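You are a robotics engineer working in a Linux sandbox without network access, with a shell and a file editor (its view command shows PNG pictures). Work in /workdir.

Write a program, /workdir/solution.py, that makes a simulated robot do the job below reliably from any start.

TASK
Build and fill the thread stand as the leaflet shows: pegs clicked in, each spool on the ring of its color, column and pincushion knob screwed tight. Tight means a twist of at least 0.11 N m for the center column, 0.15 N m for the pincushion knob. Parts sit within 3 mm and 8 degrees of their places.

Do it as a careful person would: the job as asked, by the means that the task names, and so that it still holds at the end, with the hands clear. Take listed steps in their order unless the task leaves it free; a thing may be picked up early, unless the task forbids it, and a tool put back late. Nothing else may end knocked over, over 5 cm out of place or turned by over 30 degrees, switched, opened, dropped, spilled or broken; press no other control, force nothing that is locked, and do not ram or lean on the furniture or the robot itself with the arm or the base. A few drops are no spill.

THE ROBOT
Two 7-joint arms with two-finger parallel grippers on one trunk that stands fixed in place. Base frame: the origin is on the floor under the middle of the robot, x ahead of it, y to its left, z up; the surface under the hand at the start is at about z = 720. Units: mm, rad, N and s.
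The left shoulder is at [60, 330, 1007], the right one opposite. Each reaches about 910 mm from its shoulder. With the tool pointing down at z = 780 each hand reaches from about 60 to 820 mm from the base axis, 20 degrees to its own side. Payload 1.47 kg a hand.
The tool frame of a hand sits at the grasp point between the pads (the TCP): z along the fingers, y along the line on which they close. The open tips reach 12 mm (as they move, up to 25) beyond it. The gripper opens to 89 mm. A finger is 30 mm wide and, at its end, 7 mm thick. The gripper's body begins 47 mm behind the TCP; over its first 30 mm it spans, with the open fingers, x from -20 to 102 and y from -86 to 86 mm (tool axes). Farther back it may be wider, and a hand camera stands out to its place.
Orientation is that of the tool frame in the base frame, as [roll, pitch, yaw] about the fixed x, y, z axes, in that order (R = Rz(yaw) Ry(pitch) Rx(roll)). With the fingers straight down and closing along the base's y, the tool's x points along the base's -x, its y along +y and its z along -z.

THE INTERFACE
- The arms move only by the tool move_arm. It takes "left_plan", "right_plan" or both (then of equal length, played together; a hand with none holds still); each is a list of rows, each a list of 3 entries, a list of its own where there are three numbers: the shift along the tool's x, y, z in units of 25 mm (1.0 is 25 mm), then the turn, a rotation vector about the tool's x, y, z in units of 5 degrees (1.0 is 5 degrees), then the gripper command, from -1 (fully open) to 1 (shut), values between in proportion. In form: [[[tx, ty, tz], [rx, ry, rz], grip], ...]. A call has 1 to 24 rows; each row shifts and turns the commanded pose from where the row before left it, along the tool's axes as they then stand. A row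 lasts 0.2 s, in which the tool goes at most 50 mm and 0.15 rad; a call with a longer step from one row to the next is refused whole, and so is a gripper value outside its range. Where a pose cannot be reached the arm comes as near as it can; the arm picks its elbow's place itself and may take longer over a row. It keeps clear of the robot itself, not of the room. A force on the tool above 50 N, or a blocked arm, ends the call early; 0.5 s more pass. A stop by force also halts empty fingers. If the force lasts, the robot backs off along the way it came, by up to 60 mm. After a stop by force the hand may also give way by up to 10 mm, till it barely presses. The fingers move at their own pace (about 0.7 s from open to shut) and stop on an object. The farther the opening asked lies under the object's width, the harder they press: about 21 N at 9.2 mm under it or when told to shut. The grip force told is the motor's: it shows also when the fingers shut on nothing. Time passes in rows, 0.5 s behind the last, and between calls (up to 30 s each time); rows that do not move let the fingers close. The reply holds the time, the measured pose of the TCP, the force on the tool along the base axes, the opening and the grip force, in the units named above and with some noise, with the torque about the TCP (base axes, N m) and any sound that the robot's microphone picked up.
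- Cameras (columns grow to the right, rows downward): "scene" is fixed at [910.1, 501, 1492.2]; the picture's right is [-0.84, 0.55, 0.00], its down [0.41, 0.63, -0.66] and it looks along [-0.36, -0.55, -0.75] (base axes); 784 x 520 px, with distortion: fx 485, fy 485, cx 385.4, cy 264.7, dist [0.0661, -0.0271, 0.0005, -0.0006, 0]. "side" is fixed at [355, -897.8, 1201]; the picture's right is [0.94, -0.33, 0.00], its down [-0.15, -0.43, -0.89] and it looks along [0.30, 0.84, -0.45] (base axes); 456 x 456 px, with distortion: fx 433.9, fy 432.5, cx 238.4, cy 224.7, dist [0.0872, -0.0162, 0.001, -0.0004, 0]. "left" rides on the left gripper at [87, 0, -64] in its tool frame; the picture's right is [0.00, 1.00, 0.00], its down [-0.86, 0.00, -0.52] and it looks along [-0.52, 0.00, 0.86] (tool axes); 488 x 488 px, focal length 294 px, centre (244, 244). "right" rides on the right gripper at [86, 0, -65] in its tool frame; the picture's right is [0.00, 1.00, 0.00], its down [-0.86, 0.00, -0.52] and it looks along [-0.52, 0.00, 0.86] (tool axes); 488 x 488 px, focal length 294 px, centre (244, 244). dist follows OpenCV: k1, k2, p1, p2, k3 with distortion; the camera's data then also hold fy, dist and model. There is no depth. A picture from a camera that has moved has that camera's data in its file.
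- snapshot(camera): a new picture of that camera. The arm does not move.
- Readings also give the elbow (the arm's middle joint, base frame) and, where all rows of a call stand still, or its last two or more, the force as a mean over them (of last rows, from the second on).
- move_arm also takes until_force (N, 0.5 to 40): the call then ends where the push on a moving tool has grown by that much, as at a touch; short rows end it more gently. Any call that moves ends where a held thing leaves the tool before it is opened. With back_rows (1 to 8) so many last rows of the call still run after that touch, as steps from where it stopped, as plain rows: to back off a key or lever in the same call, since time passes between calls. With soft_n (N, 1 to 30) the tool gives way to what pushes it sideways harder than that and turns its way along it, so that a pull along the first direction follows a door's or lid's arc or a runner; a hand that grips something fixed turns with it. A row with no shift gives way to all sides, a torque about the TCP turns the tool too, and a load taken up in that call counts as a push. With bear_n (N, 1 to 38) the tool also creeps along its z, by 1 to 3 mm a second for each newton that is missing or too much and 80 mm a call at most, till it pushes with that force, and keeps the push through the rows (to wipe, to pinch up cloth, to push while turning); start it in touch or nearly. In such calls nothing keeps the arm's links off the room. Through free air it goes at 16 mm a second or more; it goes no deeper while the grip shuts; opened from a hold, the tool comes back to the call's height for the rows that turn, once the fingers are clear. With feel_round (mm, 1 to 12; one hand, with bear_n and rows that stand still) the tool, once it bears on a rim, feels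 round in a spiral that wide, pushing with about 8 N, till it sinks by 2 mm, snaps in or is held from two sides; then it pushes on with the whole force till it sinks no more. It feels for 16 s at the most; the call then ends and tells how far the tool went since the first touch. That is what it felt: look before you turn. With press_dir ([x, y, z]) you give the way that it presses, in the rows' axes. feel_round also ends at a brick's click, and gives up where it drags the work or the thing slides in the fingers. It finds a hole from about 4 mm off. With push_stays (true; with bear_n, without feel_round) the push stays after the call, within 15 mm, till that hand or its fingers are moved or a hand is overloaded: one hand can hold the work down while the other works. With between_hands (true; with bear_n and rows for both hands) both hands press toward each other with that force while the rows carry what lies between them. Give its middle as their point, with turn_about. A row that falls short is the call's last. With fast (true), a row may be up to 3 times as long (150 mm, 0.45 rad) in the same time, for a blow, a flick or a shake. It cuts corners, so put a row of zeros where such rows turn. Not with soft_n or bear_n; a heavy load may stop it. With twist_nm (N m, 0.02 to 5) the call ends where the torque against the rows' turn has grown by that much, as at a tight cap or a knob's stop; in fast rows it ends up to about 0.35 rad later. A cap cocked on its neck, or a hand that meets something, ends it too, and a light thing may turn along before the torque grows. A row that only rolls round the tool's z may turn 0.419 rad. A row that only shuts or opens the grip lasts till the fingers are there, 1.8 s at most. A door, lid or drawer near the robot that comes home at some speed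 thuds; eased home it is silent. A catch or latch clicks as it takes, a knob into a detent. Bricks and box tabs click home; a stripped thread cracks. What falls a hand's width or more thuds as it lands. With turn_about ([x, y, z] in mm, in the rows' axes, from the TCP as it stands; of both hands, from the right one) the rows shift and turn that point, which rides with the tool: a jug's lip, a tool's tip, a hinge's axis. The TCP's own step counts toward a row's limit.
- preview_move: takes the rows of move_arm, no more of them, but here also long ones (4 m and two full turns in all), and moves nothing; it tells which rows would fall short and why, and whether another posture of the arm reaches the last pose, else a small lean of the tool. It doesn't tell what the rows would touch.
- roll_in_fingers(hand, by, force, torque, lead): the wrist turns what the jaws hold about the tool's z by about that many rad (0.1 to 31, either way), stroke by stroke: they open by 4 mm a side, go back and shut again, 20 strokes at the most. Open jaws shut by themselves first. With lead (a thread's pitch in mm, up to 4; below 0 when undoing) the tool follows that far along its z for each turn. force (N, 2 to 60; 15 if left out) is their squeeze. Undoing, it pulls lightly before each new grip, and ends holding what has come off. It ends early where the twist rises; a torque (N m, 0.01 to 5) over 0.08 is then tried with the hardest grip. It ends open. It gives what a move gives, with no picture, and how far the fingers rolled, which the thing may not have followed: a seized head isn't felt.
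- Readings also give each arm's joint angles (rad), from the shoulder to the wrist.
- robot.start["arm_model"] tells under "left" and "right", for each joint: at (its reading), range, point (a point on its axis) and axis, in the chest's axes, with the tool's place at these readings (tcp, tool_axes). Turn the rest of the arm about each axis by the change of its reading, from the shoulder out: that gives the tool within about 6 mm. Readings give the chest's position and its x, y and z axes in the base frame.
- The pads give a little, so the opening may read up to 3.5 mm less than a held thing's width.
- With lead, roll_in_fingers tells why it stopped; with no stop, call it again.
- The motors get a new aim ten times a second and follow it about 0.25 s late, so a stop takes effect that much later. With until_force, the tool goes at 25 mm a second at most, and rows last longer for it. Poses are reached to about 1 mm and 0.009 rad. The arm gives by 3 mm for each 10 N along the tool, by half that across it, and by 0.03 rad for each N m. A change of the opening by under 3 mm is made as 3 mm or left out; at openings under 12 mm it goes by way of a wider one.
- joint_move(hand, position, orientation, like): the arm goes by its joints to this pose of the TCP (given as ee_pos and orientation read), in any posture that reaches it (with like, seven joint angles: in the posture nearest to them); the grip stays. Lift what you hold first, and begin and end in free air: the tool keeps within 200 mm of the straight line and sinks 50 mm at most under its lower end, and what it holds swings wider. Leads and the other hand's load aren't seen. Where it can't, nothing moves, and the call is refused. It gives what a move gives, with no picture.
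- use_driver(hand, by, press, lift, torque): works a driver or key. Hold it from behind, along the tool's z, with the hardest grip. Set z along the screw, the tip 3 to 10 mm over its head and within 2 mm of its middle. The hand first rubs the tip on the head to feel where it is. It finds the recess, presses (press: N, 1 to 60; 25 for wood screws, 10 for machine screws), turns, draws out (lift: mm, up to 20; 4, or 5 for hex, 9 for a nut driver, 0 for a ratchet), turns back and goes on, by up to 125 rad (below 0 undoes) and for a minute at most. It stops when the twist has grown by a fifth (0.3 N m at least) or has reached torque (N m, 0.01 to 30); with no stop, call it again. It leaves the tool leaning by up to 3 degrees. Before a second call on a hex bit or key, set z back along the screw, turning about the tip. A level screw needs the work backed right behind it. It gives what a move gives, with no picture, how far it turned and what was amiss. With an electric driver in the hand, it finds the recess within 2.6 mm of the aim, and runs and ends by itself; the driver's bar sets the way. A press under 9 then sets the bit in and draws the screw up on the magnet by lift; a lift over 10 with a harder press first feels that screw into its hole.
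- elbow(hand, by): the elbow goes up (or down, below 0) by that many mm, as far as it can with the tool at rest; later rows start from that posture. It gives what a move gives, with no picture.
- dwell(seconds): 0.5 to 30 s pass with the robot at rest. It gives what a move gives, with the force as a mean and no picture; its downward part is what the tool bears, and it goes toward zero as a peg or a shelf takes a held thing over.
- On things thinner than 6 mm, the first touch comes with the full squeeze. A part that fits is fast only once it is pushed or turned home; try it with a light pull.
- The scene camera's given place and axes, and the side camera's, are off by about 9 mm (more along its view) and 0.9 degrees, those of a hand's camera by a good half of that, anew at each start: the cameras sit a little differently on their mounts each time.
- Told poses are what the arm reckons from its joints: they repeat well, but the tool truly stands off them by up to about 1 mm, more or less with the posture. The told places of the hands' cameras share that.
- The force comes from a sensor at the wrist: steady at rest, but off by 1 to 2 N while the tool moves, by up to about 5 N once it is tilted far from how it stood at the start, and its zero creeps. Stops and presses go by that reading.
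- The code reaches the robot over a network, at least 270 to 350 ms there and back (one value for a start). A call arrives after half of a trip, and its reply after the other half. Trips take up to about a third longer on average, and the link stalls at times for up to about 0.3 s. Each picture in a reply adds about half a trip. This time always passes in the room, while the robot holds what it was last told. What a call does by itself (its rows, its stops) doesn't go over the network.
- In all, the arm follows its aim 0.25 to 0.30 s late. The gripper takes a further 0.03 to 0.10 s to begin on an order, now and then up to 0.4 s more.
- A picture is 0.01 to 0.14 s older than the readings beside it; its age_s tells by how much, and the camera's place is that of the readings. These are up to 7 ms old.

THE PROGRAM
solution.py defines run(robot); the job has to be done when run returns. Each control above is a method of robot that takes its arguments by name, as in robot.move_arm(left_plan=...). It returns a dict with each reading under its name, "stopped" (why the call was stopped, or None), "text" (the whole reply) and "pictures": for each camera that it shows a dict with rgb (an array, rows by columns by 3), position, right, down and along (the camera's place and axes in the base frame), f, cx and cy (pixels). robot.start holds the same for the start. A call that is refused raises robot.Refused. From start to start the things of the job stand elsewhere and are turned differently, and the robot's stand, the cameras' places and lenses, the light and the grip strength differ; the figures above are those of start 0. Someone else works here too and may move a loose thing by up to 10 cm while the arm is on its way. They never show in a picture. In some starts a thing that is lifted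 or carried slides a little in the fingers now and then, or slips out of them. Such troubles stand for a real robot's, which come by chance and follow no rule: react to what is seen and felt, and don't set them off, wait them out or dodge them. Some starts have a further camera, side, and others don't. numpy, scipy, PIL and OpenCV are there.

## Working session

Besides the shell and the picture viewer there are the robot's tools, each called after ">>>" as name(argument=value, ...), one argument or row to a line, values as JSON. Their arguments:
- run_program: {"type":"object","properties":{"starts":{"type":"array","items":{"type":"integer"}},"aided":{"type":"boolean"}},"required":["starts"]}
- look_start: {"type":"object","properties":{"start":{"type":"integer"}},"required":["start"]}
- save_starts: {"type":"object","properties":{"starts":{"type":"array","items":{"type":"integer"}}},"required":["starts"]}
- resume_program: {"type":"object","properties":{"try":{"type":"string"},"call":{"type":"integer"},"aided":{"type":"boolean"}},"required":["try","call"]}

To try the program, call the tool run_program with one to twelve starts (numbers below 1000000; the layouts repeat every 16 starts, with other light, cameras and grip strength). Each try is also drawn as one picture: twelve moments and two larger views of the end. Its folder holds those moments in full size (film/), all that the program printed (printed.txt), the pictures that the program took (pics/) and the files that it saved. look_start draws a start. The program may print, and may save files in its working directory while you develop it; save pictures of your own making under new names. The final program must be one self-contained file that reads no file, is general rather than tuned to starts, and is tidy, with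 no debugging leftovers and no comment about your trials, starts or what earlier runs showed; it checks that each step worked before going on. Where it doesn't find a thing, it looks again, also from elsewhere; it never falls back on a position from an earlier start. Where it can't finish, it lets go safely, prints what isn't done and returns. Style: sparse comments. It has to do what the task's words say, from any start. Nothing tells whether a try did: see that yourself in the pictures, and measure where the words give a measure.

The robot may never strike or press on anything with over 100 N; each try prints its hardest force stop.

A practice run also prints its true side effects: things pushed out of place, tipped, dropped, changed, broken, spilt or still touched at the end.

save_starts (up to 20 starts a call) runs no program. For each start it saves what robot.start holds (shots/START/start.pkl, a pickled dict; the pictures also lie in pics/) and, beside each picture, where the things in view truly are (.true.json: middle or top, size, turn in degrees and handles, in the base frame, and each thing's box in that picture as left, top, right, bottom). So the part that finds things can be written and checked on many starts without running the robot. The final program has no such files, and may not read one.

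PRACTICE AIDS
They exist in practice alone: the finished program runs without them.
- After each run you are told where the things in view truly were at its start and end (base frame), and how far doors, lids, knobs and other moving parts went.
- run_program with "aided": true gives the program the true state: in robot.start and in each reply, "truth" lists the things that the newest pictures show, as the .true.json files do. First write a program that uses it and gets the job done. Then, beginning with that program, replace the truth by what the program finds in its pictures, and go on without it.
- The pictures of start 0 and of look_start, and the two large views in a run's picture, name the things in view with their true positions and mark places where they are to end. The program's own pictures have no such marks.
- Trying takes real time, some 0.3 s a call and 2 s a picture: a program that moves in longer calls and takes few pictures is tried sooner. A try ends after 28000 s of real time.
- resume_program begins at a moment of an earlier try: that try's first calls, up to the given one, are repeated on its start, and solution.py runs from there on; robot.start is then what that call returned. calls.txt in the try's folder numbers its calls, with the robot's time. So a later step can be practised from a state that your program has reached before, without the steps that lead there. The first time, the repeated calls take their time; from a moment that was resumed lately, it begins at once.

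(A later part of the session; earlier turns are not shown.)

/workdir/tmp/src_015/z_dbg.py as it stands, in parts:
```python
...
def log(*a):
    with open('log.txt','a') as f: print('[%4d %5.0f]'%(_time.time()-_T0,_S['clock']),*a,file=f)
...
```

>>> run_program(
  starts=[113,114,115,116,117,118,119,121,122,124,125,126],
)

```text
start 113: the program ran to its end; ended at 1327 s after 716 calls; force stops 0; side effects: none; picture: runs/015_start113/film.png
truly, at the start (base frame, mm): red wooden spool middle [498.0, -309.0, 748.0], turned 119.0 degrees; orange wooden spool middle [480.0, 169.0, 748.0], turned -145.0 degrees; yellow wooden spool middle [559.0, 378.0, 748.0], turned 81.0 degrees; green wooden spool middle [614.0, -421.0, 748.0], turned 78.0 degrees; blue wooden spool middle [703.0, -338.0, 748.0], turned -71.0 degrees; purple wooden spool middle [604.0, 159.0, 748.0], turned 51.0 degrees; bobbin tier middle [859.0, 288.0, 731.0], turned 163.0 degrees; wound bobbin middle [468.0, 277.0, 729.0], turned -44.0 degrees; wound bobbin middle [535.0, 300.0, 732.0], turned -144.0 degrees; wound bobbin middle [637.0, -360.0, 732.0], turned -102.0 degrees; wound bobbin middle [606.0, -316.0, 732.0], turned -87.0 degrees; center column middle [809.0, -233.0, 732.0], turned 168.0 degrees; spool peg middle [550.0, 135.0, 759.0], turned 180.0 degrees; spool peg middle [550.0, -165.0, 759.0], turned 180.0 degrees; spool peg middle [550.0, 185.0, 759.0], turned 180.0 degrees; spool peg middle [550.0, -215.0, 759.0], turned 180.0 degrees
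truly, at the end (base frame, mm): red wooden spool middle [594.0, 17.0, 764.0], turned 167.0 degrees; orange wooden spool middle [650.0, 46.0, 764.0], turned 23.0 degrees; yellow wooden spool middle [701.0, 11.0, 764.0], turned 157.0 degrees; green wooden spool middle [698.0, -50.0, 764.0], turned 55.0 degrees; blue wooden spool middle [643.0, -79.0, 764.0], turned -127.0 degrees; purple wooden spool middle [591.0, -44.0, 764.0], turned -71.0 degrees; bobbin tier middle [647.0, -16.0, 820.0], turned -91.0 degrees; wound bobbin middle [671.0, 7.0, 821.0], turned 2.0 degrees; wound bobbin middle [623.0, 7.0, 821.0], turned -132.0 degrees; wound bobbin middle [670.0, -41.0, 821.0], turned -134.0 degrees; wound bobbin middle [623.0, -40.0, 821.0], turned -25.0 degrees; center column middle [646.0, -16.0, 789.0], turned -54.0 degrees; spool peg middle [701.0, 12.0, 763.0], turned -102.0 degrees; spool peg middle [591.0, -45.0, 763.0], turned -84.0 degrees; spool peg middle [649.0, 46.0, 763.0], turned -33.0 degrees; spool peg middle [643.0, -78.0, 763.0], turned 36.0 degrees
blue spool: the blue spool wasn't where it had been seen
bobbin 1: the bobbin lay otherwise than it had seemed
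The thread stand is built and filled.

start 114: the program ran to its end; ended at 1388 s after 717 calls; force stops 0; side effects: none; picture: runs/015_start114/film.png
truly, at the start (base frame, mm): red wooden spool middle [512.0, -357.0, 748.0], turned 62.0 degrees; orange wooden spool middle [592.0, -213.0, 748.0], turned -27.0 degrees; yellow wooden spool middle [600.0, 321.0, 748.0], turned -102.0 degrees; green wooden spool middle [568.0, -391.0, 748.0], turned -77.0 degrees; blue wooden spool middle [607.0, -334.0, 748.0], turned -155.0 degrees; purple wooden spool middle [440.0, -65.0, 735.0], turned -82.0 degrees; bobbin tier middle [734.0, 87.0, 737.0], turned -174.0 degrees; wound bobbin middle [490.0, 246.0, 732.0], turned -161.0 degrees; wound bobbin middle [539.0, 223.0, 732.0], turned -91.0 degrees; wound bobbin middle [681.0, -391.0, 732.0], turned 61.0 degrees; wound bobbin middle [653.0, -441.0, 732.0], turned 158.0 degrees; center column middle [750.0, -470.0, 738.0], turned -23.0 degrees; spool peg middle [550.0, 85.0, 759.0], turned 180.0 degrees; spool peg middle [550.0, -215.0, 759.0], turned 180.0 degrees; spool peg middle [550.0, 135.0, 759.0], turned 180.0 degrees; spool peg middle [550.0, -265.0, 759.0], turned 180.0 degrees
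truly, at the end (base frame, mm): red wooden spool middle [588.0, -38.0, 764.0], turned 173.0 degrees; orange wooden spool middle [642.0, -7.0, 764.0], turned -76.0 degrees; yellow wooden spool middle [697.0, -38.0, 764.0], turned -41.0 degrees; green wooden spool middle [698.0, -100.0, 764.0], turned -144.0 degrees; blue wooden spool middle [644.0, -132.0, 764.0], turned 87.0 degrees; purple wooden spool middle [589.0, -101.0, 764.0], turned 147.0 degrees; bobbin tier middle [644.0, -68.0, 820.0], turned -175.0 degrees; wound bobbin middle [618.0, -47.0, 821.0], turned -99.0 degrees; wound bobbin middle [665.0, -43.0, 821.0], turned -172.0 degrees; wound bobbin middle [622.0, -94.0, 821.0], turned 41.0 degrees; center column middle [643.0, -69.0, 789.0], turned -170.0 degrees; spool peg middle [696.0, -38.0, 763.0], turned 127.0 degrees; spool peg middle [589.0, -101.0, 763.0], turned 60.0 degrees; spool peg middle [642.0, -7.0, 763.0], turned 155.0 degrees; spool peg middle [644.0, -131.0, 763.0], turned 31.0 degrees; spool peg middle [589.0, -39.0, 763.0], turned 86.0 degrees
bobbin 4: the right arm didn't get there: stopped in row 8 (right hand): the held thing left the tool; the commanded pose is now the measured one
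bobbin 4: the bobbin lay otherwise than it had seemed
bobbin 4: the bobbin couldn't be gripped where it was
bobbin 4: the bobbin lay otherwise than it had seemed
bobbin 4: the bobbin couldn't be gripped where it was
bobbin 4: the bobbin lay otherwise than it had seemed
bobbin 4: the bobbin couldn't be gripped where it was
bobbin 4: the bobbin lay otherwise than it had seemed
bobbin 4: the bobbin couldn't be gripped where it was
bobbin 4: the bobbin lay otherwise than it had seemed
bobbin 4: the bobbin couldn't be gripped where it was
bobbin 4: the bobbin lay otherwise than it had seemed
bobbin 4: the bobbin couldn't be gripped where it was
bobbin 4: the bobbin lay otherwise than it had seemed
bobbin 4: the bobbin couldn't be gripped where it was
bobbin 4: the bobbin lay otherwise than it had seemed
bobbin 4: the bobbin couldn't be gripped where it was
bobbin 4: the bobbin lay otherwise than it had seemed
bobbin 4: the bobbin couldn't be gripped where it was
bobbin 4: the bobbin lay otherwise than it had seemed
Stopped: it failed too often.
File "solution.py", line 2045, in fill
    raise Trouble("it failed too often")
<run_path>.Trouble: it failed too often

Not done: bobbin 4, pincushion knob

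start 115: the program ran to its end; ended at 1368 s after 748 calls; force stops 0; side effects: none; picture: runs/015_start115/film.png
truly, at the start (base frame, mm): red wooden spool middle [493.0, -7.0, 748.0], turned -165.0 degrees; orange wooden spool middle [492.0, -65.0, 748.0], turned -31.0 degrees; yellow wooden spool middle [588.0, 205.0, 748.0], turned 37.0 degrees; green wooden spool middle [520.0, -399.0, 748.0], turned 10.0 degrees; blue wooden spool middle [604.0, -388.0, 748.0], turned 10.0 degrees; purple wooden spool middle [439.0, 125.0, 735.0], turned 94.0 degrees; bobbin tier middle [715.0, 125.0, 737.0], turned -90.0 degrees; wound bobbin middle [659.0, 227.0, 732.0], turned -119.0 degrees; wound bobbin middle [579.0, 334.0, 732.0], turned 67.0 degrees; wound bobbin middle [668.0, -400.0, 732.0], turned -47.0 degrees; wound bobbin middle [639.0, -465.0, 732.0], turned 167.0 degrees; center column middle [740.0, -282.0, 738.0], turned -56.0 degrees; spool peg middle [550.0, 85.0, 759.0], turned 180.0 degrees; spool peg middle [550.0, -215.0, 759.0], turned 180.0 degrees; spool peg middle [550.0, 135.0, 759.0], turned 180.0 degrees; spool peg middle [550.0, -265.0, 759.0], turned 180.0 degrees
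truly, at the end (base frame, mm): red wooden spool middle [583.0, -38.0, 764.0], turned -143.0 degrees; orange wooden spool middle [636.0, -5.0, 764.0], turned 0.0 degrees; yellow wooden spool middle [691.0, -35.0, 764.0], turned 169.0 degrees; green wooden spool middle [692.0, -97.0, 764.0], turned -57.0 degrees; blue wooden spool middle [640.0, -130.0, 764.0], turned -78.0 degrees; purple wooden spool middle [586.0, -101.0, 764.0], turned -29.0 degrees; bobbin tier middle [639.0, -68.0, 820.0], turned -89.0 degrees; wound bobbin middle [662.0, -44.0, 821.0], turned -164.0 degrees; wound bobbin middle [614.0, -44.0, 821.0], turned 49.0 degrees; wound bobbin middle [615.0, -91.0, 821.0], turned -45.0 degrees; wound bobbin middle [663.0, -91.0, 821.0], turned -130.0 degrees; center column middle [639.0, -67.0, 789.0], turned 73.0 degrees; spool peg middle [691.0, -35.0, 763.0], turned 161.0 degrees; spool peg middle [586.0, -100.0, 763.0], turned -66.0 degrees; spool peg middle [637.0, -5.0, 763.0], turned -21.0 degrees; spool peg middle [641.0, -129.0, 763.0], turned 54.0 degrees
center column: the column lay otherwise than it had seemed
center column: the column lay otherwise than it had seemed
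The thread stand is built and filled.

start 116: the program ran to its end; ended at 1269 s after 709 calls; force stops 0; side effects: none; picture: runs/015_start116/film.png
truly, at the start (base frame, mm): red wooden spool middle [651.0, -303.0, 748.0], turned -115.0 degrees; orange wooden spool middle [451.0, 22.0, 735.0], turned -86.0 degrees; yellow wooden spool middle [682.0, 322.0, 748.0], turned 121.0 degrees; green wooden spool middle [439.0, -346.0, 735.0], turned -93.0 degrees; blue wooden spool middle [602.0, -424.0, 748.0], turned -25.0 degrees; purple wooden spool middle [492.0, 121.0, 748.0], turned -56.0 degrees; bobbin tier middle [814.0, 170.0, 735.0], turned -109.0 degrees; wound bobbin middle [601.0, 248.0, 732.0], turned -96.0 degrees; wound bobbin middle [596.0, 293.0, 732.0], turned 82.0 degrees; wound bobbin middle [730.0, -399.0, 732.0], turned 149.0 degrees; wound bobbin middle [652.0, -461.0, 732.0], turned 94.0 degrees; center column middle [737.0, 83.0, 738.0], turned 45.0 degrees; spool peg middle [550.0, 35.0, 759.0], turned 180.0 degrees; spool peg middle [550.0, -265.0, 759.0], turned 180.0 degrees; spool peg middle [550.0, 85.0, 759.0], turned 180.0 degrees; spool peg middle [550.0, -315.0, 759.0], turned 180.0 degrees
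truly, at the end (base frame, mm): red wooden spool middle [586.0, -92.0, 764.0], turned -3.0 degrees; orange wooden spool middle [640.0, -61.0, 764.0], turned -46.0 degrees; yellow wooden spool middle [694.0, -89.0, 764.0], turned -121.0 degrees; green wooden spool middle [696.0, -152.0, 764.0], turned 37.0 degrees; blue wooden spool middle [643.0, -184.0, 764.0], turned -143.0 degrees; purple wooden spool middle [588.0, -155.0, 764.0], turned -34.0 degrees; bobbin tier middle [641.0, -122.0, 820.0], turned -88.0 degrees; wound bobbin middle [664.0, -98.0, 821.0], turned -16.0 degrees; wound bobbin middle [616.0, -99.0, 821.0], turned 107.0 degrees; wound bobbin middle [617.0, -147.0, 821.0], turned 92.0 degrees; wound bobbin middle [665.0, -145.0, 821.0], turned 146.0 degrees; center column middle [642.0, -122.0, 789.0], turned -126.0 degrees; spool peg middle [694.0, -89.0, 763.0], turned 148.0 degrees; spool peg middle [589.0, -154.0, 763.0], turned -66.0 degrees; spool peg middle [640.0, -60.0, 763.0], turned 157.0 degrees; spool peg middle [643.0, -184.0, 763.0], turned 31.0 degrees
pincushion knob: the knob lay otherwise than it had seemed
The thread stand is built and filled.

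start 117: the program ran to its end; ended at 1608 s after 774 calls; force stops 0; side effects: none; picture: runs/015_start117/film.png
truly, at the start (base frame, mm): red wooden spool middle [562.0, -345.0, 748.0], turned 80.0 degrees; orange wooden spool middle [537.0, 163.0, 748.0], turned 93.0 degrees; yellow wooden spool middle [735.0, 290.0, 748.0], turned -132.0 degrees; green wooden spool middle [511.0, -46.0, 745.0], turned 109.0 degrees; blue wooden spool middle [642.0, -306.0, 748.0], turned -98.0 degrees; purple wooden spool middle [679.0, 123.0, 748.0], turned 144.0 degrees; bobbin tier middle [765.0, 175.0, 737.0], turned -90.0 degrees; wound bobbin middle [560.0, 328.0, 732.0], turned 147.0 degrees; wound bobbin middle [605.0, 301.0, 732.0], turned 119.0 degrees; wound bobbin middle [731.0, -336.0, 732.0], turned 103.0 degrees; wound bobbin middle [711.0, -376.0, 732.0], turned -23.0 degrees; center column middle [853.0, -62.0, 732.0], turned 157.0 degrees; spool peg middle [600.0, 135.0, 759.0], turned 180.0 degrees; spool peg middle [600.0, -165.0, 759.0], turned 180.0 degrees; spool peg middle [600.0, 185.0, 759.0], turned 180.0 degrees; spool peg middle [600.0, -215.0, 759.0], turned 180.0 degrees
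truly, at the end (base frame, mm): red wooden spool middle [635.0, 11.0, 764.0], turned 116.0 degrees; orange wooden spool middle [689.0, 42.0, 764.0], turned -87.0 degrees; yellow wooden spool middle [743.0, 10.0, 764.0], turned -72.0 degrees; green wooden spool middle [743.0, -52.0, 764.0], turned 18.0 degrees; blue wooden spool middle [688.0, -83.0, 764.0], turned 52.0 degrees; purple wooden spool middle [634.0, -51.0, 764.0], turned -56.0 degrees; bobbin tier middle [689.0, -21.0, 820.0], turned -91.0 degrees; wound bobbin middle [665.0, 3.0, 821.0], turned 150.0 degrees; wound bobbin middle [713.0, 3.0, 821.0], turned 147.0 degrees; wound bobbin middle [664.0, -44.0, 821.0], turned 106.0 degrees; wound bobbin middle [712.0, -45.0, 821.0], turned -97.0 degrees; center column middle [689.0, -20.0, 789.0], turned -30.0 degrees; spool peg middle [742.0, 11.0, 763.0], turned -95.0 degrees; spool peg middle [635.0, -51.0, 763.0], turned -82.0 degrees; spool peg middle [689.0, 42.0, 763.0], turned -5.0 degrees; spool peg middle [688.0, -82.0, 763.0], turned 30.0 degrees
center column: the fingers missed the column
center column: the column lay otherwise than it had seemed
center column: the column lay otherwise than it had seemed
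center column: the column couldn't be gripped where it was
center column: the column couldn't be gripped where it was
center column: the column couldn't be gripped where it was
center column: the column couldn't be gripped where it was
red spool: the red spool wasn't where it had been seen
green spool: the green spool lay otherwise than it had seemed
green spool: the green spool lay otherwise than it had seemed
pincushion knob: the knob lay otherwise than it had seemed
The thread stand is built and filled.

start 118: the program ran to its end; ended at 1293 s after 709 calls; force stops 0; side effects: none; picture: runs/015_start118/film.png
truly, at the start (base frame, mm): red wooden spool middle [563.0, -409.0, 748.0], turned -84.0 degrees; orange wooden spool middle [497.0, -180.0, 748.0], turned 121.0 degrees; yellow wooden spool middle [732.0, 326.0, 748.0], turned -72.0 degrees; green wooden spool middle [634.0, -305.0, 748.0], turned -69.0 degrees; blue wooden spool middle [630.0, -365.0, 748.0], turned -90.0 degrees; purple wooden spool middle [603.0, 93.0, 748.0], turned -45.0 degrees; bobbin tier middle [715.0, 125.0, 737.0], turned -90.0 degrees; wound bobbin middle [740.0, 202.0, 732.0], turned -161.0 degrees; wound bobbin middle [489.0, 208.0, 732.0], turned -162.0 degrees; wound bobbin middle [703.0, -339.0, 732.0], turned -153.0 degrees; wound bobbin middle [663.0, -414.0, 732.0], turned 25.0 degrees; center column middle [761.0, -385.0, 738.0], turned -64.0 degrees; spool peg middle [550.0, 85.0, 759.0], turned 180.0 degrees; spool peg middle [550.0, -215.0, 759.0], turned 180.0 degrees; spool peg middle [550.0, 135.0, 759.0], turned 180.0 degrees; spool peg middle [550.0, -265.0, 759.0], turned 180.0 degrees
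truly, at the end (base frame, mm): red wooden spool middle [589.0, -36.0, 764.0], turned -53.0 degrees; orange wooden spool middle [641.0, -4.0, 764.0], turned 132.0 degrees; yellow wooden spool middle [695.0, -33.0, 764.0], turned -11.0 degrees; green wooden spool middle [698.0, -95.0, 764.0], turned -139.0 degrees; blue wooden spool middle [644.0, -127.0, 764.0], turned 141.0 degrees; purple wooden spool middle [590.0, -97.0, 764.0], turned -63.0 degrees; bobbin tier middle [643.0, -65.0, 820.0], turned -85.0 degrees; wound bobbin middle [665.0, -39.0, 821.0], turned 140.0 degrees; wound bobbin middle [618.0, -43.0, 821.0], turned 176.0 degrees; wound bobbin middle [621.0, -90.0, 821.0], turned -125.0 degrees; wound bobbin middle [669.0, -87.0, 821.0], turned 86.0 degrees; center column middle [643.0, -66.0, 789.0], turned -177.0 degrees; spool peg middle [696.0, -34.0, 763.0], turned 145.0 degrees; spool peg middle [590.0, -98.0, 763.0], turned -72.0 degrees; spool peg middle [642.0, -4.0, 763.0], turned -29.0 degrees; spool peg middle [644.0, -128.0, 763.0], turned 54.0 degrees
The thread stand is built and filled.

start 119: the program ran to its end; ended at 1427 s after 735 calls; force stops 0; side effects: none; picture: runs/015_start119/film.png
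truly, at the start (base frame, mm): red wooden spool middle [550.0, -228.0, 748.0], turned -4.0 degrees; orange wooden spool middle [645.0, 183.0, 748.0], turned 168.0 degrees; yellow wooden spool middle [590.0, 348.0, 748.0], turned -93.0 degrees; green wooden spool middle [646.0, -380.0, 748.0], turned -162.0 degrees; blue wooden spool middle [740.0, -256.0, 748.0], turned -61.0 degrees; purple wooden spool middle [654.0, 247.0, 748.0], turned -54.0 degrees; bobbin tier middle [792.0, 240.0, 737.0], turned 93.0 degrees; wound bobbin middle [789.0, 343.0, 732.0], turned 8.0 degrees; wound bobbin middle [596.0, 414.0, 732.0], turned 98.0 degrees; wound bobbin middle [667.0, -314.0, 732.0], turned 158.0 degrees; wound bobbin middle [706.0, -314.0, 732.0], turned -19.0 degrees; center column middle [741.0, -140.0, 738.0], turned -157.0 degrees; spool peg middle [600.0, 185.0, 759.0], turned 180.0 degrees; spool peg middle [600.0, -115.0, 759.0], turned 180.0 degrees; spool peg middle [600.0, 235.0, 759.0], turned 180.0 degrees; spool peg middle [600.0, -165.0, 759.0], turned 180.0 degrees
truly, at the end (base frame, mm): red wooden spool middle [643.0, 65.0, 764.0], turned 106.0 degrees; orange wooden spool middle [697.0, 96.0, 764.0], turned -123.0 degrees; yellow wooden spool middle [750.0, 65.0, 764.0], turned -34.0 degrees; green wooden spool middle [749.0, 3.0, 764.0], turned 138.0 degrees; blue wooden spool middle [696.0, -29.0, 764.0], turned -114.0 degrees; purple wooden spool middle [642.0, 2.0, 764.0], turned -34.0 degrees; bobbin tier middle [696.0, 34.0, 820.0], turned 91.0 degrees; wound bobbin middle [719.0, 58.0, 821.0], turned -1.0 degrees; wound bobbin middle [671.0, 57.0, 821.0], turned 74.0 degrees; wound bobbin middle [673.0, 9.0, 821.0], turned -177.0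 degrees; wound bobbin middle [720.0, 10.0, 821.0], turned -93.0 degrees; center column middle [696.0, 34.0, 789.0], turned -101.0 degrees; spool peg middle [750.0, 64.0, 763.0], turned -155.0 degrees; spool peg middle [642.0, 3.0, 763.0], turned -90.0 degrees; spool peg middle [696.0, 96.0, 763.0], turned -40.0 degrees; spool peg middle [696.0, -28.0, 763.0], turned 38.0 degrees
center column: the right arm didn't get there: stopped in row 9 (right hand): the held thing left the tool; the commanded pose is now the measured one
blue spool: the blue spool wasn't where it had been seen
The thread stand is built and filled.

start 121: the program ran to its end; ended at 1233 s after 666 calls; force stops 0; side effects: none; picture: runs/015_start121/film.png
truly, at the start (base frame, mm): red wooden spool middle [597.0, -201.0, 748.0], turned 162.0 degrees; orange wooden spool middle [492.0, -54.0, 748.0], turned -91.0 degrees; yellow wooden spool middle [765.0, 268.0, 748.0], turned -85.0 degrees; green wooden spool middle [524.0, -370.0, 748.0], turned 139.0 degrees; blue wooden spool middle [601.0, -351.0, 748.0], turned 2.0 degrees; purple wooden spool middle [597.0, 186.0, 748.0], turned -84.0 degrees; bobbin tier middle [731.0, 178.0, 737.0], turned 101.0 degrees; wound bobbin middle [492.0, 237.0, 732.0], turned 40.0 degrees; wound bobbin middle [558.0, 318.0, 732.0], turned 1.0 degrees; wound bobbin middle [680.0, -294.0, 732.0], turned 171.0 degrees; wound bobbin middle [672.0, -361.0, 732.0], turned -63.0 degrees; center column middle [764.0, -153.0, 737.0], turned -130.0 degrees; spool peg middle [550.0, 135.0, 759.0], turned 180.0 degrees; spool peg middle [550.0, -165.0, 759.0], turned 180.0 degrees; spool peg middle [550.0, 185.0, 759.0], turned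 180.0 degrees; spool peg middle [550.0, -215.0, 759.0], turned 180.0 degrees
truly, at the end (base frame, mm): red wooden spool middle [593.0, 20.0, 764.0], turned -79.0 degrees; orange wooden spool middle [648.0, 48.0, 764.0], turned -72.0 degrees; yellow wooden spool middle [701.0, 16.0, 764.0], turned 13.0 degrees; green wooden spool middle [698.0, -46.0, 764.0], turned 137.0 degrees; blue wooden spool middle [645.0, -75.0, 764.0], turned -89.0 degrees; purple wooden spool middle [592.0, -43.0, 764.0], turned 154.0 degrees; bobbin tier middle [646.0, -13.0, 820.0], turned 91.0 degrees; wound bobbin middle [669.0, 11.0, 821.0], turned 47.0 degrees; wound bobbin middle [621.0, 10.0, 821.0], turned -23.0 degrees; wound bobbin middle [622.0, -37.0, 821.0], turned 168.0 degrees; wound bobbin middle [670.0, -36.0, 821.0], turned -5.0 degrees; center column middle [646.0, -14.0, 789.0], turned -61.0 degrees; spool peg middle [701.0, 16.0, 763.0], turned -100.0 degrees; spool peg middle [591.0, -43.0, 763.0], turned -61.0 degrees; spool peg middle [648.0, 48.0, 763.0], turned -122.0 degrees; spool peg middle [644.0, -76.0, 763.0], turned 95.0 degrees
The thread stand is built and filled.

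start 122: the program ran to its end; ended at 1287 s after 733 calls; force stops 0; side effects: none; picture: runs/015_start122/film.png
truly, at the start (base frame, mm): red wooden spool middle [487.0, -45.0, 748.0], turned -179.0 degrees; orange wooden spool middle [609.0, 108.0, 748.0], turned 47.0 degrees; yellow wooden spool middle [743.0, 338.0, 748.0], turned 54.0 degrees; green wooden spool middle [633.0, -490.0, 735.0], turned 9.0 degrees; blue wooden spool middle [699.0, -294.0, 748.0], turned -13.0 degrees; purple wooden spool middle [461.0, 167.0, 745.0], turned 121.0 degrees; bobbin tier middle [662.0, 232.0, 737.0], turned -141.0 degrees; wound bobbin middle [537.0, 305.0, 732.0], turned -41.0 degrees; wound bobbin middle [628.0, 344.0, 732.0], turned -172.0 degrees; wound bobbin middle [588.0, -333.0, 732.0], turned -15.0 degrees; wound bobbin middle [648.0, -327.0, 732.0], turned -99.0 degrees; center column middle [764.0, -301.0, 737.0], turned -113.0 degrees; spool peg middle [550.0, 135.0, 759.0], turned 180.0 degrees; spool peg middle [550.0, -165.0, 759.0], turned 180.0 degrees; spool peg middle [550.0, 185.0, 759.0], turned 180.0 degrees; spool peg middle [550.0, -215.0, 759.0], turned 180.0 degrees
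truly, at the end (base frame, mm): red wooden spool middle [594.0, 25.0, 764.0], turned -163.0 degrees; orange wooden spool middle [650.0, 53.0, 764.0], turned 44.0 degrees; yellow wooden spool middle [702.0, 18.0, 764.0], turned 91.0 degrees; green wooden spool middle [697.0, -44.0, 764.0], turned -13.0 degrees; blue wooden spool middle [641.0, -71.0, 764.0], turned -127.0 degrees; purple wooden spool middle [590.0, -37.0, 764.0], turned 121.0 degrees; bobbin tier middle [646.0, -9.0, 820.0], turned 178.0 degrees; wound bobbin middle [671.0, 14.0, 821.0], turned -93.0 degrees; wound bobbin middle [623.0, 15.0, 821.0], turned -178.0 degrees; wound bobbin middle [669.0, -34.0, 821.0], turned 43.0 degrees; wound bobbin middle [621.0, -33.0, 821.0], turned -76.0 degrees; center column middle [645.0, -10.0, 789.0], turned 56.0 degrees; spool peg middle [701.0, 17.0, 763.0], turned -94.0 degrees; spool peg middle [590.0, -37.0, 763.0], turned -68.0 degrees; spool peg middle [650.0, 52.0, 763.0], turned -42.0 degrees; spool peg middle [641.0, -72.0, 763.0], turned 26.0 degrees
purple spool: the purple spool wasn't where it had been seen
purple spool: the purple spool lay otherwise than it had seemed
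purple spool: the purple spool lay otherwise than it had seemed
The thread stand is built and filled.

start 124: the program ran to its end; ended at 1315 s after 703 calls; force stops 0; side effects: none; picture: runs/015_start124/film.png
truly, at the start (base frame, mm): red wooden spool middle [479.0, -238.0, 748.0], turned 131.0 degrees; orange wooden spool middle [594.0, -183.0, 748.0], turned 4.0 degrees; yellow wooden spool middle [651.0, 319.0, 748.0], turned 16.0 degrees; green wooden spool middle [641.0, -444.0, 748.0], turned 146.0 degrees; blue wooden spool middle [636.0, -337.0, 748.0], turned 167.0 degrees; purple wooden spool middle [440.0, 90.0, 735.0], turned -87.0 degrees; bobbin tier middle [681.0, 149.0, 737.0], turned 140.0 degrees; wound bobbin middle [558.0, 332.0, 732.0], turned 32.0 degrees; wound bobbin middle [736.0, 367.0, 732.0], turned -127.0 degrees; wound bobbin middle [696.0, -310.0, 732.0], turned 41.0 degrees; wound bobbin middle [588.0, -359.0, 732.0], turned 148.0 degrees; center column middle [795.0, -291.0, 734.0], turned 68.0 degrees; spool peg middle [550.0, 135.0, 759.0], turned 180.0 degrees; spool peg middle [550.0, -165.0, 759.0], turned 180.0 degrees; spool peg middle [550.0, 185.0, 759.0], turned 180.0 degrees; spool peg middle [550.0, -215.0, 759.0], turned 180.0 degrees
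truly, at the end (base frame, mm): red wooden spool middle [594.0, 19.0, 764.0], turned 171.0 degrees; orange wooden spool middle [649.0, 48.0, 764.0], turned 63.0 degrees; yellow wooden spool middle [702.0, 16.0, 764.0], turned 55.0 degrees; green wooden spool middle [700.0, -46.0, 764.0], turned 125.0 degrees; blue wooden spool middle [645.0, -75.0, 764.0], turned 95.0 degrees; purple wooden spool middle [592.0, -44.0, 764.0], turned 115.0 degrees; bobbin tier middle [647.0, -13.0, 820.0], turned 90.0 degrees; wound bobbin middle [671.0, 11.0, 821.0], turned -63.0 degrees; wound bobbin middle [623.0, 11.0, 821.0], turned -132.0 degrees; wound bobbin middle [671.0, -37.0, 821.0], turned -136.0 degrees; center column middle [647.0, -14.0, 789.0], turned 36.0 degrees; spool peg middle [701.0, 16.0, 763.0], turned -95.0 degrees; spool peg middle [593.0, -44.0, 763.0], turned -65.0 degrees; spool peg middle [648.0, 48.0, 763.0], turned -38.0 degrees; spool peg middle [646.0, -76.0, 763.0], turned 0.0 degrees; spool peg middle [594.0, 18.0, 763.0], turned 83.0 degrees
The thread stand is built and filled.

start 125: the program ran to its end; ended at 1300 s after 709 calls; force stops 0; side effects: none; picture: runs/015_start125/film.png
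truly, at the start (base frame, mm): red wooden spool middle [449.0, -372.0, 735.0], turned 91.0 degrees; orange wooden spool middle [599.0, 92.0, 748.0], turned 170.0 degrees; yellow wooden spool middle [678.0, 337.0, 748.0], turned -106.0 degrees; green wooden spool middle [482.0, -309.0, 748.0], turned -93.0 degrees; blue wooden spool middle [697.0, -448.0, 748.0], turned -41.0 degrees; purple wooden spool middle [448.0, 61.0, 735.0], turned -90.0 degrees; bobbin tier middle [730.0, 139.0, 737.0], turned 77.0 degrees; wound bobbin middle [555.0, 249.0, 732.0], turned 43.0 degrees; wound bobbin middle [761.0, 270.0, 732.0], turned -4.0 degrees; wound bobbin middle [591.0, -374.0, 732.0], turned -178.0 degrees; wound bobbin middle [708.0, -363.0, 732.0], turned 116.0 degrees; center column middle [664.0, -200.0, 738.0], turned 101.0 degrees; spool peg middle [550.0, 85.0, 759.0], turned -180.0 degrees; spool peg middle [550.0, -215.0, 759.0], turned -180.0 degrees; spool peg middle [550.0, 135.0, 759.0], turned -180.0 degrees; spool peg middle [550.0, -265.0, 759.0], turned -180.0 degrees
truly, at the end (base frame, mm): red wooden spool middle [592.0, -35.0, 764.0], turned 52.0 degrees; orange wooden spool middle [648.0, -7.0, 764.0], turned 107.0 degrees; yellow wooden spool middle [699.0, -40.0, 764.0], turned -49.0 degrees; green wooden spool middle [697.0, -103.0, 764.0], turned -166.0 degrees; blue wooden spool middle [642.0, -132.0, 764.0], turned -154.0 degrees; purple wooden spool middle [590.0, -99.0, 764.0], turned -43.0 degrees; bobbin tier middle [645.0, -69.0, 820.0], turned 89.0 degrees; wound bobbin middle [669.0, -46.0, 821.0], turned -35.0 degrees; wound bobbin middle [622.0, -45.0, 821.0], turned -1.0 degrees; wound bobbin middle [669.0, -94.0, 821.0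], turned -113.0 degrees; wound bobbin middle [620.0, -92.0, 821.0], turned 138.0 degrees; center column middle [645.0, -69.0, 789.0], turned -84.0 degrees; spool peg middle [700.0, -40.0, 763.0], turned 170.0 degrees; spool peg middle [590.0, -98.0, 763.0], turned -85.0 degrees; spool peg middle [647.0, -7.0, 763.0], turned -41.0 degrees; spool peg middle [642.0, -131.0, 763.0], turned 50.0 degrees
pincushion knob: the knob lay otherwise than it had seemed
The thread stand is built and filled.

start 126: the program ran to its end; ended at 1170 s after 657 calls; force stops 0; side effects: none; picture: runs/015_start126/film.png
truly, at the start (base frame, mm): red wooden spool middle [497.0, -295.0, 748.0], turned 137.0 degrees; orange wooden spool middle [480.0, -175.0, 748.0], turned 22.0 degrees; yellow wooden spool middle [534.0, 277.0, 748.0], turned 8.0 degrees; green wooden spool middle [524.0, 50.0, 748.0], turned -159.0 degrees; blue wooden spool middle [647.0, -391.0, 748.0], turned -67.0 degrees; purple wooden spool middle [499.0, 143.0, 748.0], turned -38.0 degrees; bobbin tier middle [715.0, 125.0, 737.0], turned -90.0 degrees; wound bobbin middle [675.0, 337.0, 732.0], turned -153.0 degrees; wound bobbin middle [726.0, 209.0, 732.0], turned -40.0 degrees; wound bobbin middle [641.0, -452.0, 732.0], turned -15.0 degrees; wound bobbin middle [599.0, -362.0, 732.0], turned 9.0 degrees; center column middle [704.0, -464.0, 738.0], turned 60.0 degrees; spool peg middle [550.0, 85.0, 759.0], turned 180.0 degrees; spool peg middle [550.0, -215.0, 759.0], turned 180.0 degrees; spool peg middle [550.0, 135.0, 759.0], turned 180.0 degrees; spool peg middle [550.0, -265.0, 759.0], turned 180.0 degrees
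truly, at the end (base frame, mm): red wooden spool middle [590.0, -34.0, 764.0], turned -175.0 degrees; orange wooden spool middle [644.0, -5.0, 764.0], turned -2.0 degrees; yellow wooden spool middle [697.0, -40.0, 764.0], turned 55.0 degrees; green wooden spool middle [694.0, -101.0, 764.0], turned 148.0 degrees; blue wooden spool middle [639.0, -130.0, 764.0], turned -120.0 degrees; purple wooden spool middle [587.0, -95.0, 764.0], turned 0.0 degrees; bobbin tier middle [642.0, -67.0, 820.0], turned -92.0 degrees; wound bobbin middle [619.0, -43.0, 821.0], turned -161.0 degrees; wound bobbin middle [666.0, -45.0, 821.0], turned -92.0 degrees; wound bobbin middle [665.0, -92.0, 821.0], turned 43.0 degrees; wound bobbin middle [617.0, -90.0, 821.0], turned -50.0 degrees; center column middle [642.0, -67.0, 789.0], turned -3.0 degrees; spool peg middle [697.0, -39.0, 763.0], turned 167.0 degrees; spool peg middle [586.0, -96.0, 763.0], turned -79.0 degrees; spool peg middle [644.0, -5.0, 763.0], turned 163.0 degrees; spool peg middle [639.0, -129.0, 763.0], turned 57.0 degrees
The thread stand is built and filled.
```

View /workdir/runs/015_start124/film.png

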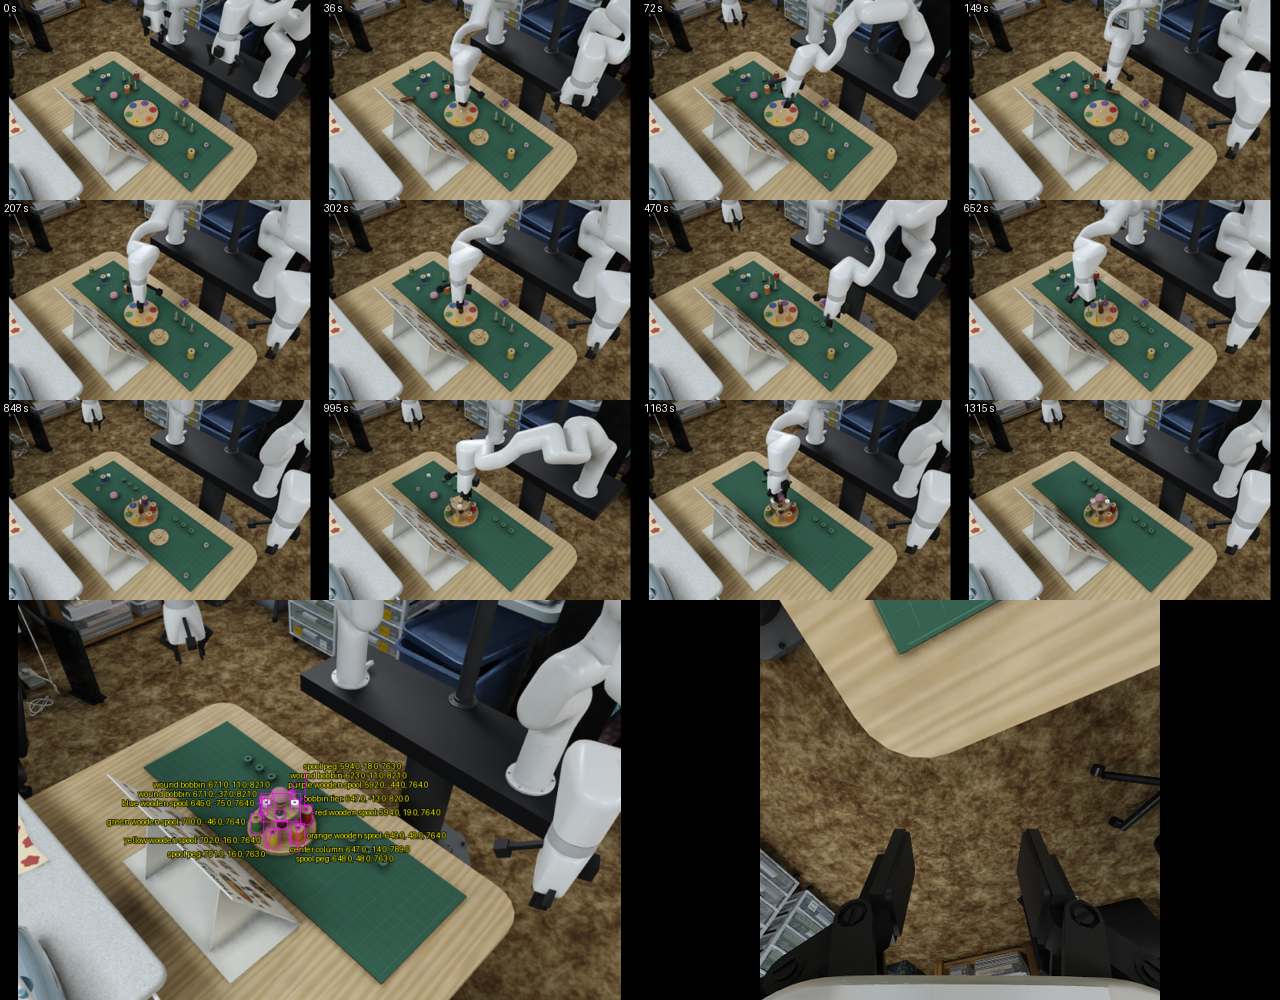

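```bash
cd /workdir; cat > dev/f.sh <<'E'
#!/bin/bash
grep -v "route\|preview every\|     \. \|doubt" /workdir/runs/${1/:/_start}/log.txt | sed -n "/$2/,/${3:-ZZZZ}/p" | cut -c7-${4:-170} | sed 's/  */ /g; s/\[ /[/g; s/ \]/]/g' | awk '/ view /{printf "(v%s) ",$3; next}{print}'
E
chmod +x dev/f.sh; dev/f.sh 015:114 '===== bobbin 4' | head -24; dev/f.sh 015:124 '===== bobbin 1' | grep "placed\|twist"
```

```text
 984] ===== bobbin 4
 984] plan bobbin right final pitch 0 w 20.6 depth 4.2 open 34.6 [651.8 -440.9 752.7 -2.3 -0. -0.] [668.2 -89.7 840.5 -1. 0. -0.]
(v113)  988] measure bobbin [652.2 -440.6 731.3] moved [0.3 0.4 0.1] tilt 0.0 0.86 0.86
(v114)  990] measure bobbin [652.1 -440.5 731.7] moved [-0. 0.1 0.3] tilt 0.1 0.91 0.87
 995] gripped 19.1 [-0.3 0.3 21.3]
 999] SETBACK the right arm didn't get there: stopped in row 8 (right hand): the held thing left the tool; the commanded pose is now the measured one
(v115) (v116)  1007] found bobbin [693.7 -321.3 735.7] 90 0.73
 1007] plan bobbin right pitch 90 w 20.6 depth 4.2 open 34.6 [698.9 -326.3 756.9 -3.9 -0. -0.] [491.5 -145. 755.7 -3.1 -0. -0.9]
(v117)  1016] measure bobbin [692.9 -319.9 724.3] moved [-0.8 1.4 -11.5] tilt 95.0 0.61 0.76
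 1016] SETBACK the bobbin lay otherwise than it had seemed
 1016] nudge bobbin right on top [692.9 -319.9 759.7 -0.5 0. -0.] [45. 0. 0.]
(v118) (v119)  1048] found bobbin [693.7 -321.3 735.9] 90 0.71
 1048] SETBACK the bobbin couldn't be gripped where it was
 1048] plan bobbin right pitch 90 w 20.6 depth 4.2 open 34.6 [698.9 -326.2 757.1 -3.9 0. 0.] [491.5 -145. 755.7 -3.1 -0. -0.9]
(v120)  1058] measure bobbin [692.9 -320. 724.2] moved [-0.8 1.3 -11.7] tilt 95.5 0.61 0.76
 1058] SETBACK the bobbin lay otherwise than it had seemed
 1058] nudge bobbin right on top [692.9 -320. 759.7 -0.5 0. -0.] [45. 0. 0.]
(v121) (v122)  1090] found bobbin [694. -321.2 735.8] 90 0.71
 1090] SETBACK the bobbin couldn't be gripped where it was
 1090] plan bobbin right pitch 90 w 20.6 depth 4.2 open 34.6 [699.2 -326.2 757. -3.9 0. 0.] [491.5 -145. 755.7 -3.1 -0. -0.9]
(v123)  1100] measure bobbin [692.7 -319.9 723.7] moved [-1.3 1.3 -12.1] tilt 95.5 0.61 0.77
 1100] SETBACK the bobbin lay otherwise than it had seemed
 1100] nudge bobbin right on top [692.7 -319.9 759.1 -0.5 0. -0.] [45. 0. 0.]
(v124) (v125)  1131] found bobbin [693.8 -321.3 735.7] 90 0.71
 975] placed bobbin 1 [0.3 -0.4 1.2] 0.0 0.61
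 1003] placed bobbin 2 [-0.7 -0.6 1.3] -0.0 0.66
 1043] placed bobbin 3 [0.1 0.4 2.3] -0.0 0.8
 1071] placed bobbin 4 [-0.1 0. 0.9] 0.0 0.66
 1303] twist 0.21 5.9
 1307] placed pincushion knob [0. -0.3 1.4] 0.0 0.69
```

```bash
cd /workdir; ls; wc -l src/*; ls runs 2>/dev/null | tail; ls dev
```

```text
dev
pics
runs
shots
solution.py
src
start0
tmp
    86 src/a_head.py
   124 src/b_models.py
   244 src/c_view.py
   381 src/d_world.py
   231 src/e_arm.py
   271 src/f_plan.py
   728 src/g_job.py
    40 src/z_dbg.py
  2105 total
015_start115
015_start116
015_start117
015_start118
015_start119
015_start121
015_start122
015_start124
015_start125
015_start126
base0.py
build.py
cal0.py
cal1.py
cal2.py
cal3.py
col1.py
collect.py
crops.py
drift.py
ds.py
ed.py
f.sh
fing.py
k1.py
k2.py
k3.py
lg.sh
lib.py
meas0.py
meas1.py
mon.sh
pegcases.py
psheet.py
shape.py
shape2.py
shape3.py
shape4.py
sheet.py
slid.py
slid2.py
st.py
t1.py
t10.py
t11.py
t12.py
t13.py
t14.py
t15.py
t16.py
t17.py
t18.py
t19.py
t2.py
t20.py
t21.py
t22.py
t23.py
t3.py
t4.py
t5.py
t6.py
t7.py
t8.py
t9.py
tri.py
v0.py
vlib.py
wl.py
x_cal.py
x_f.py
x_inj.py
```

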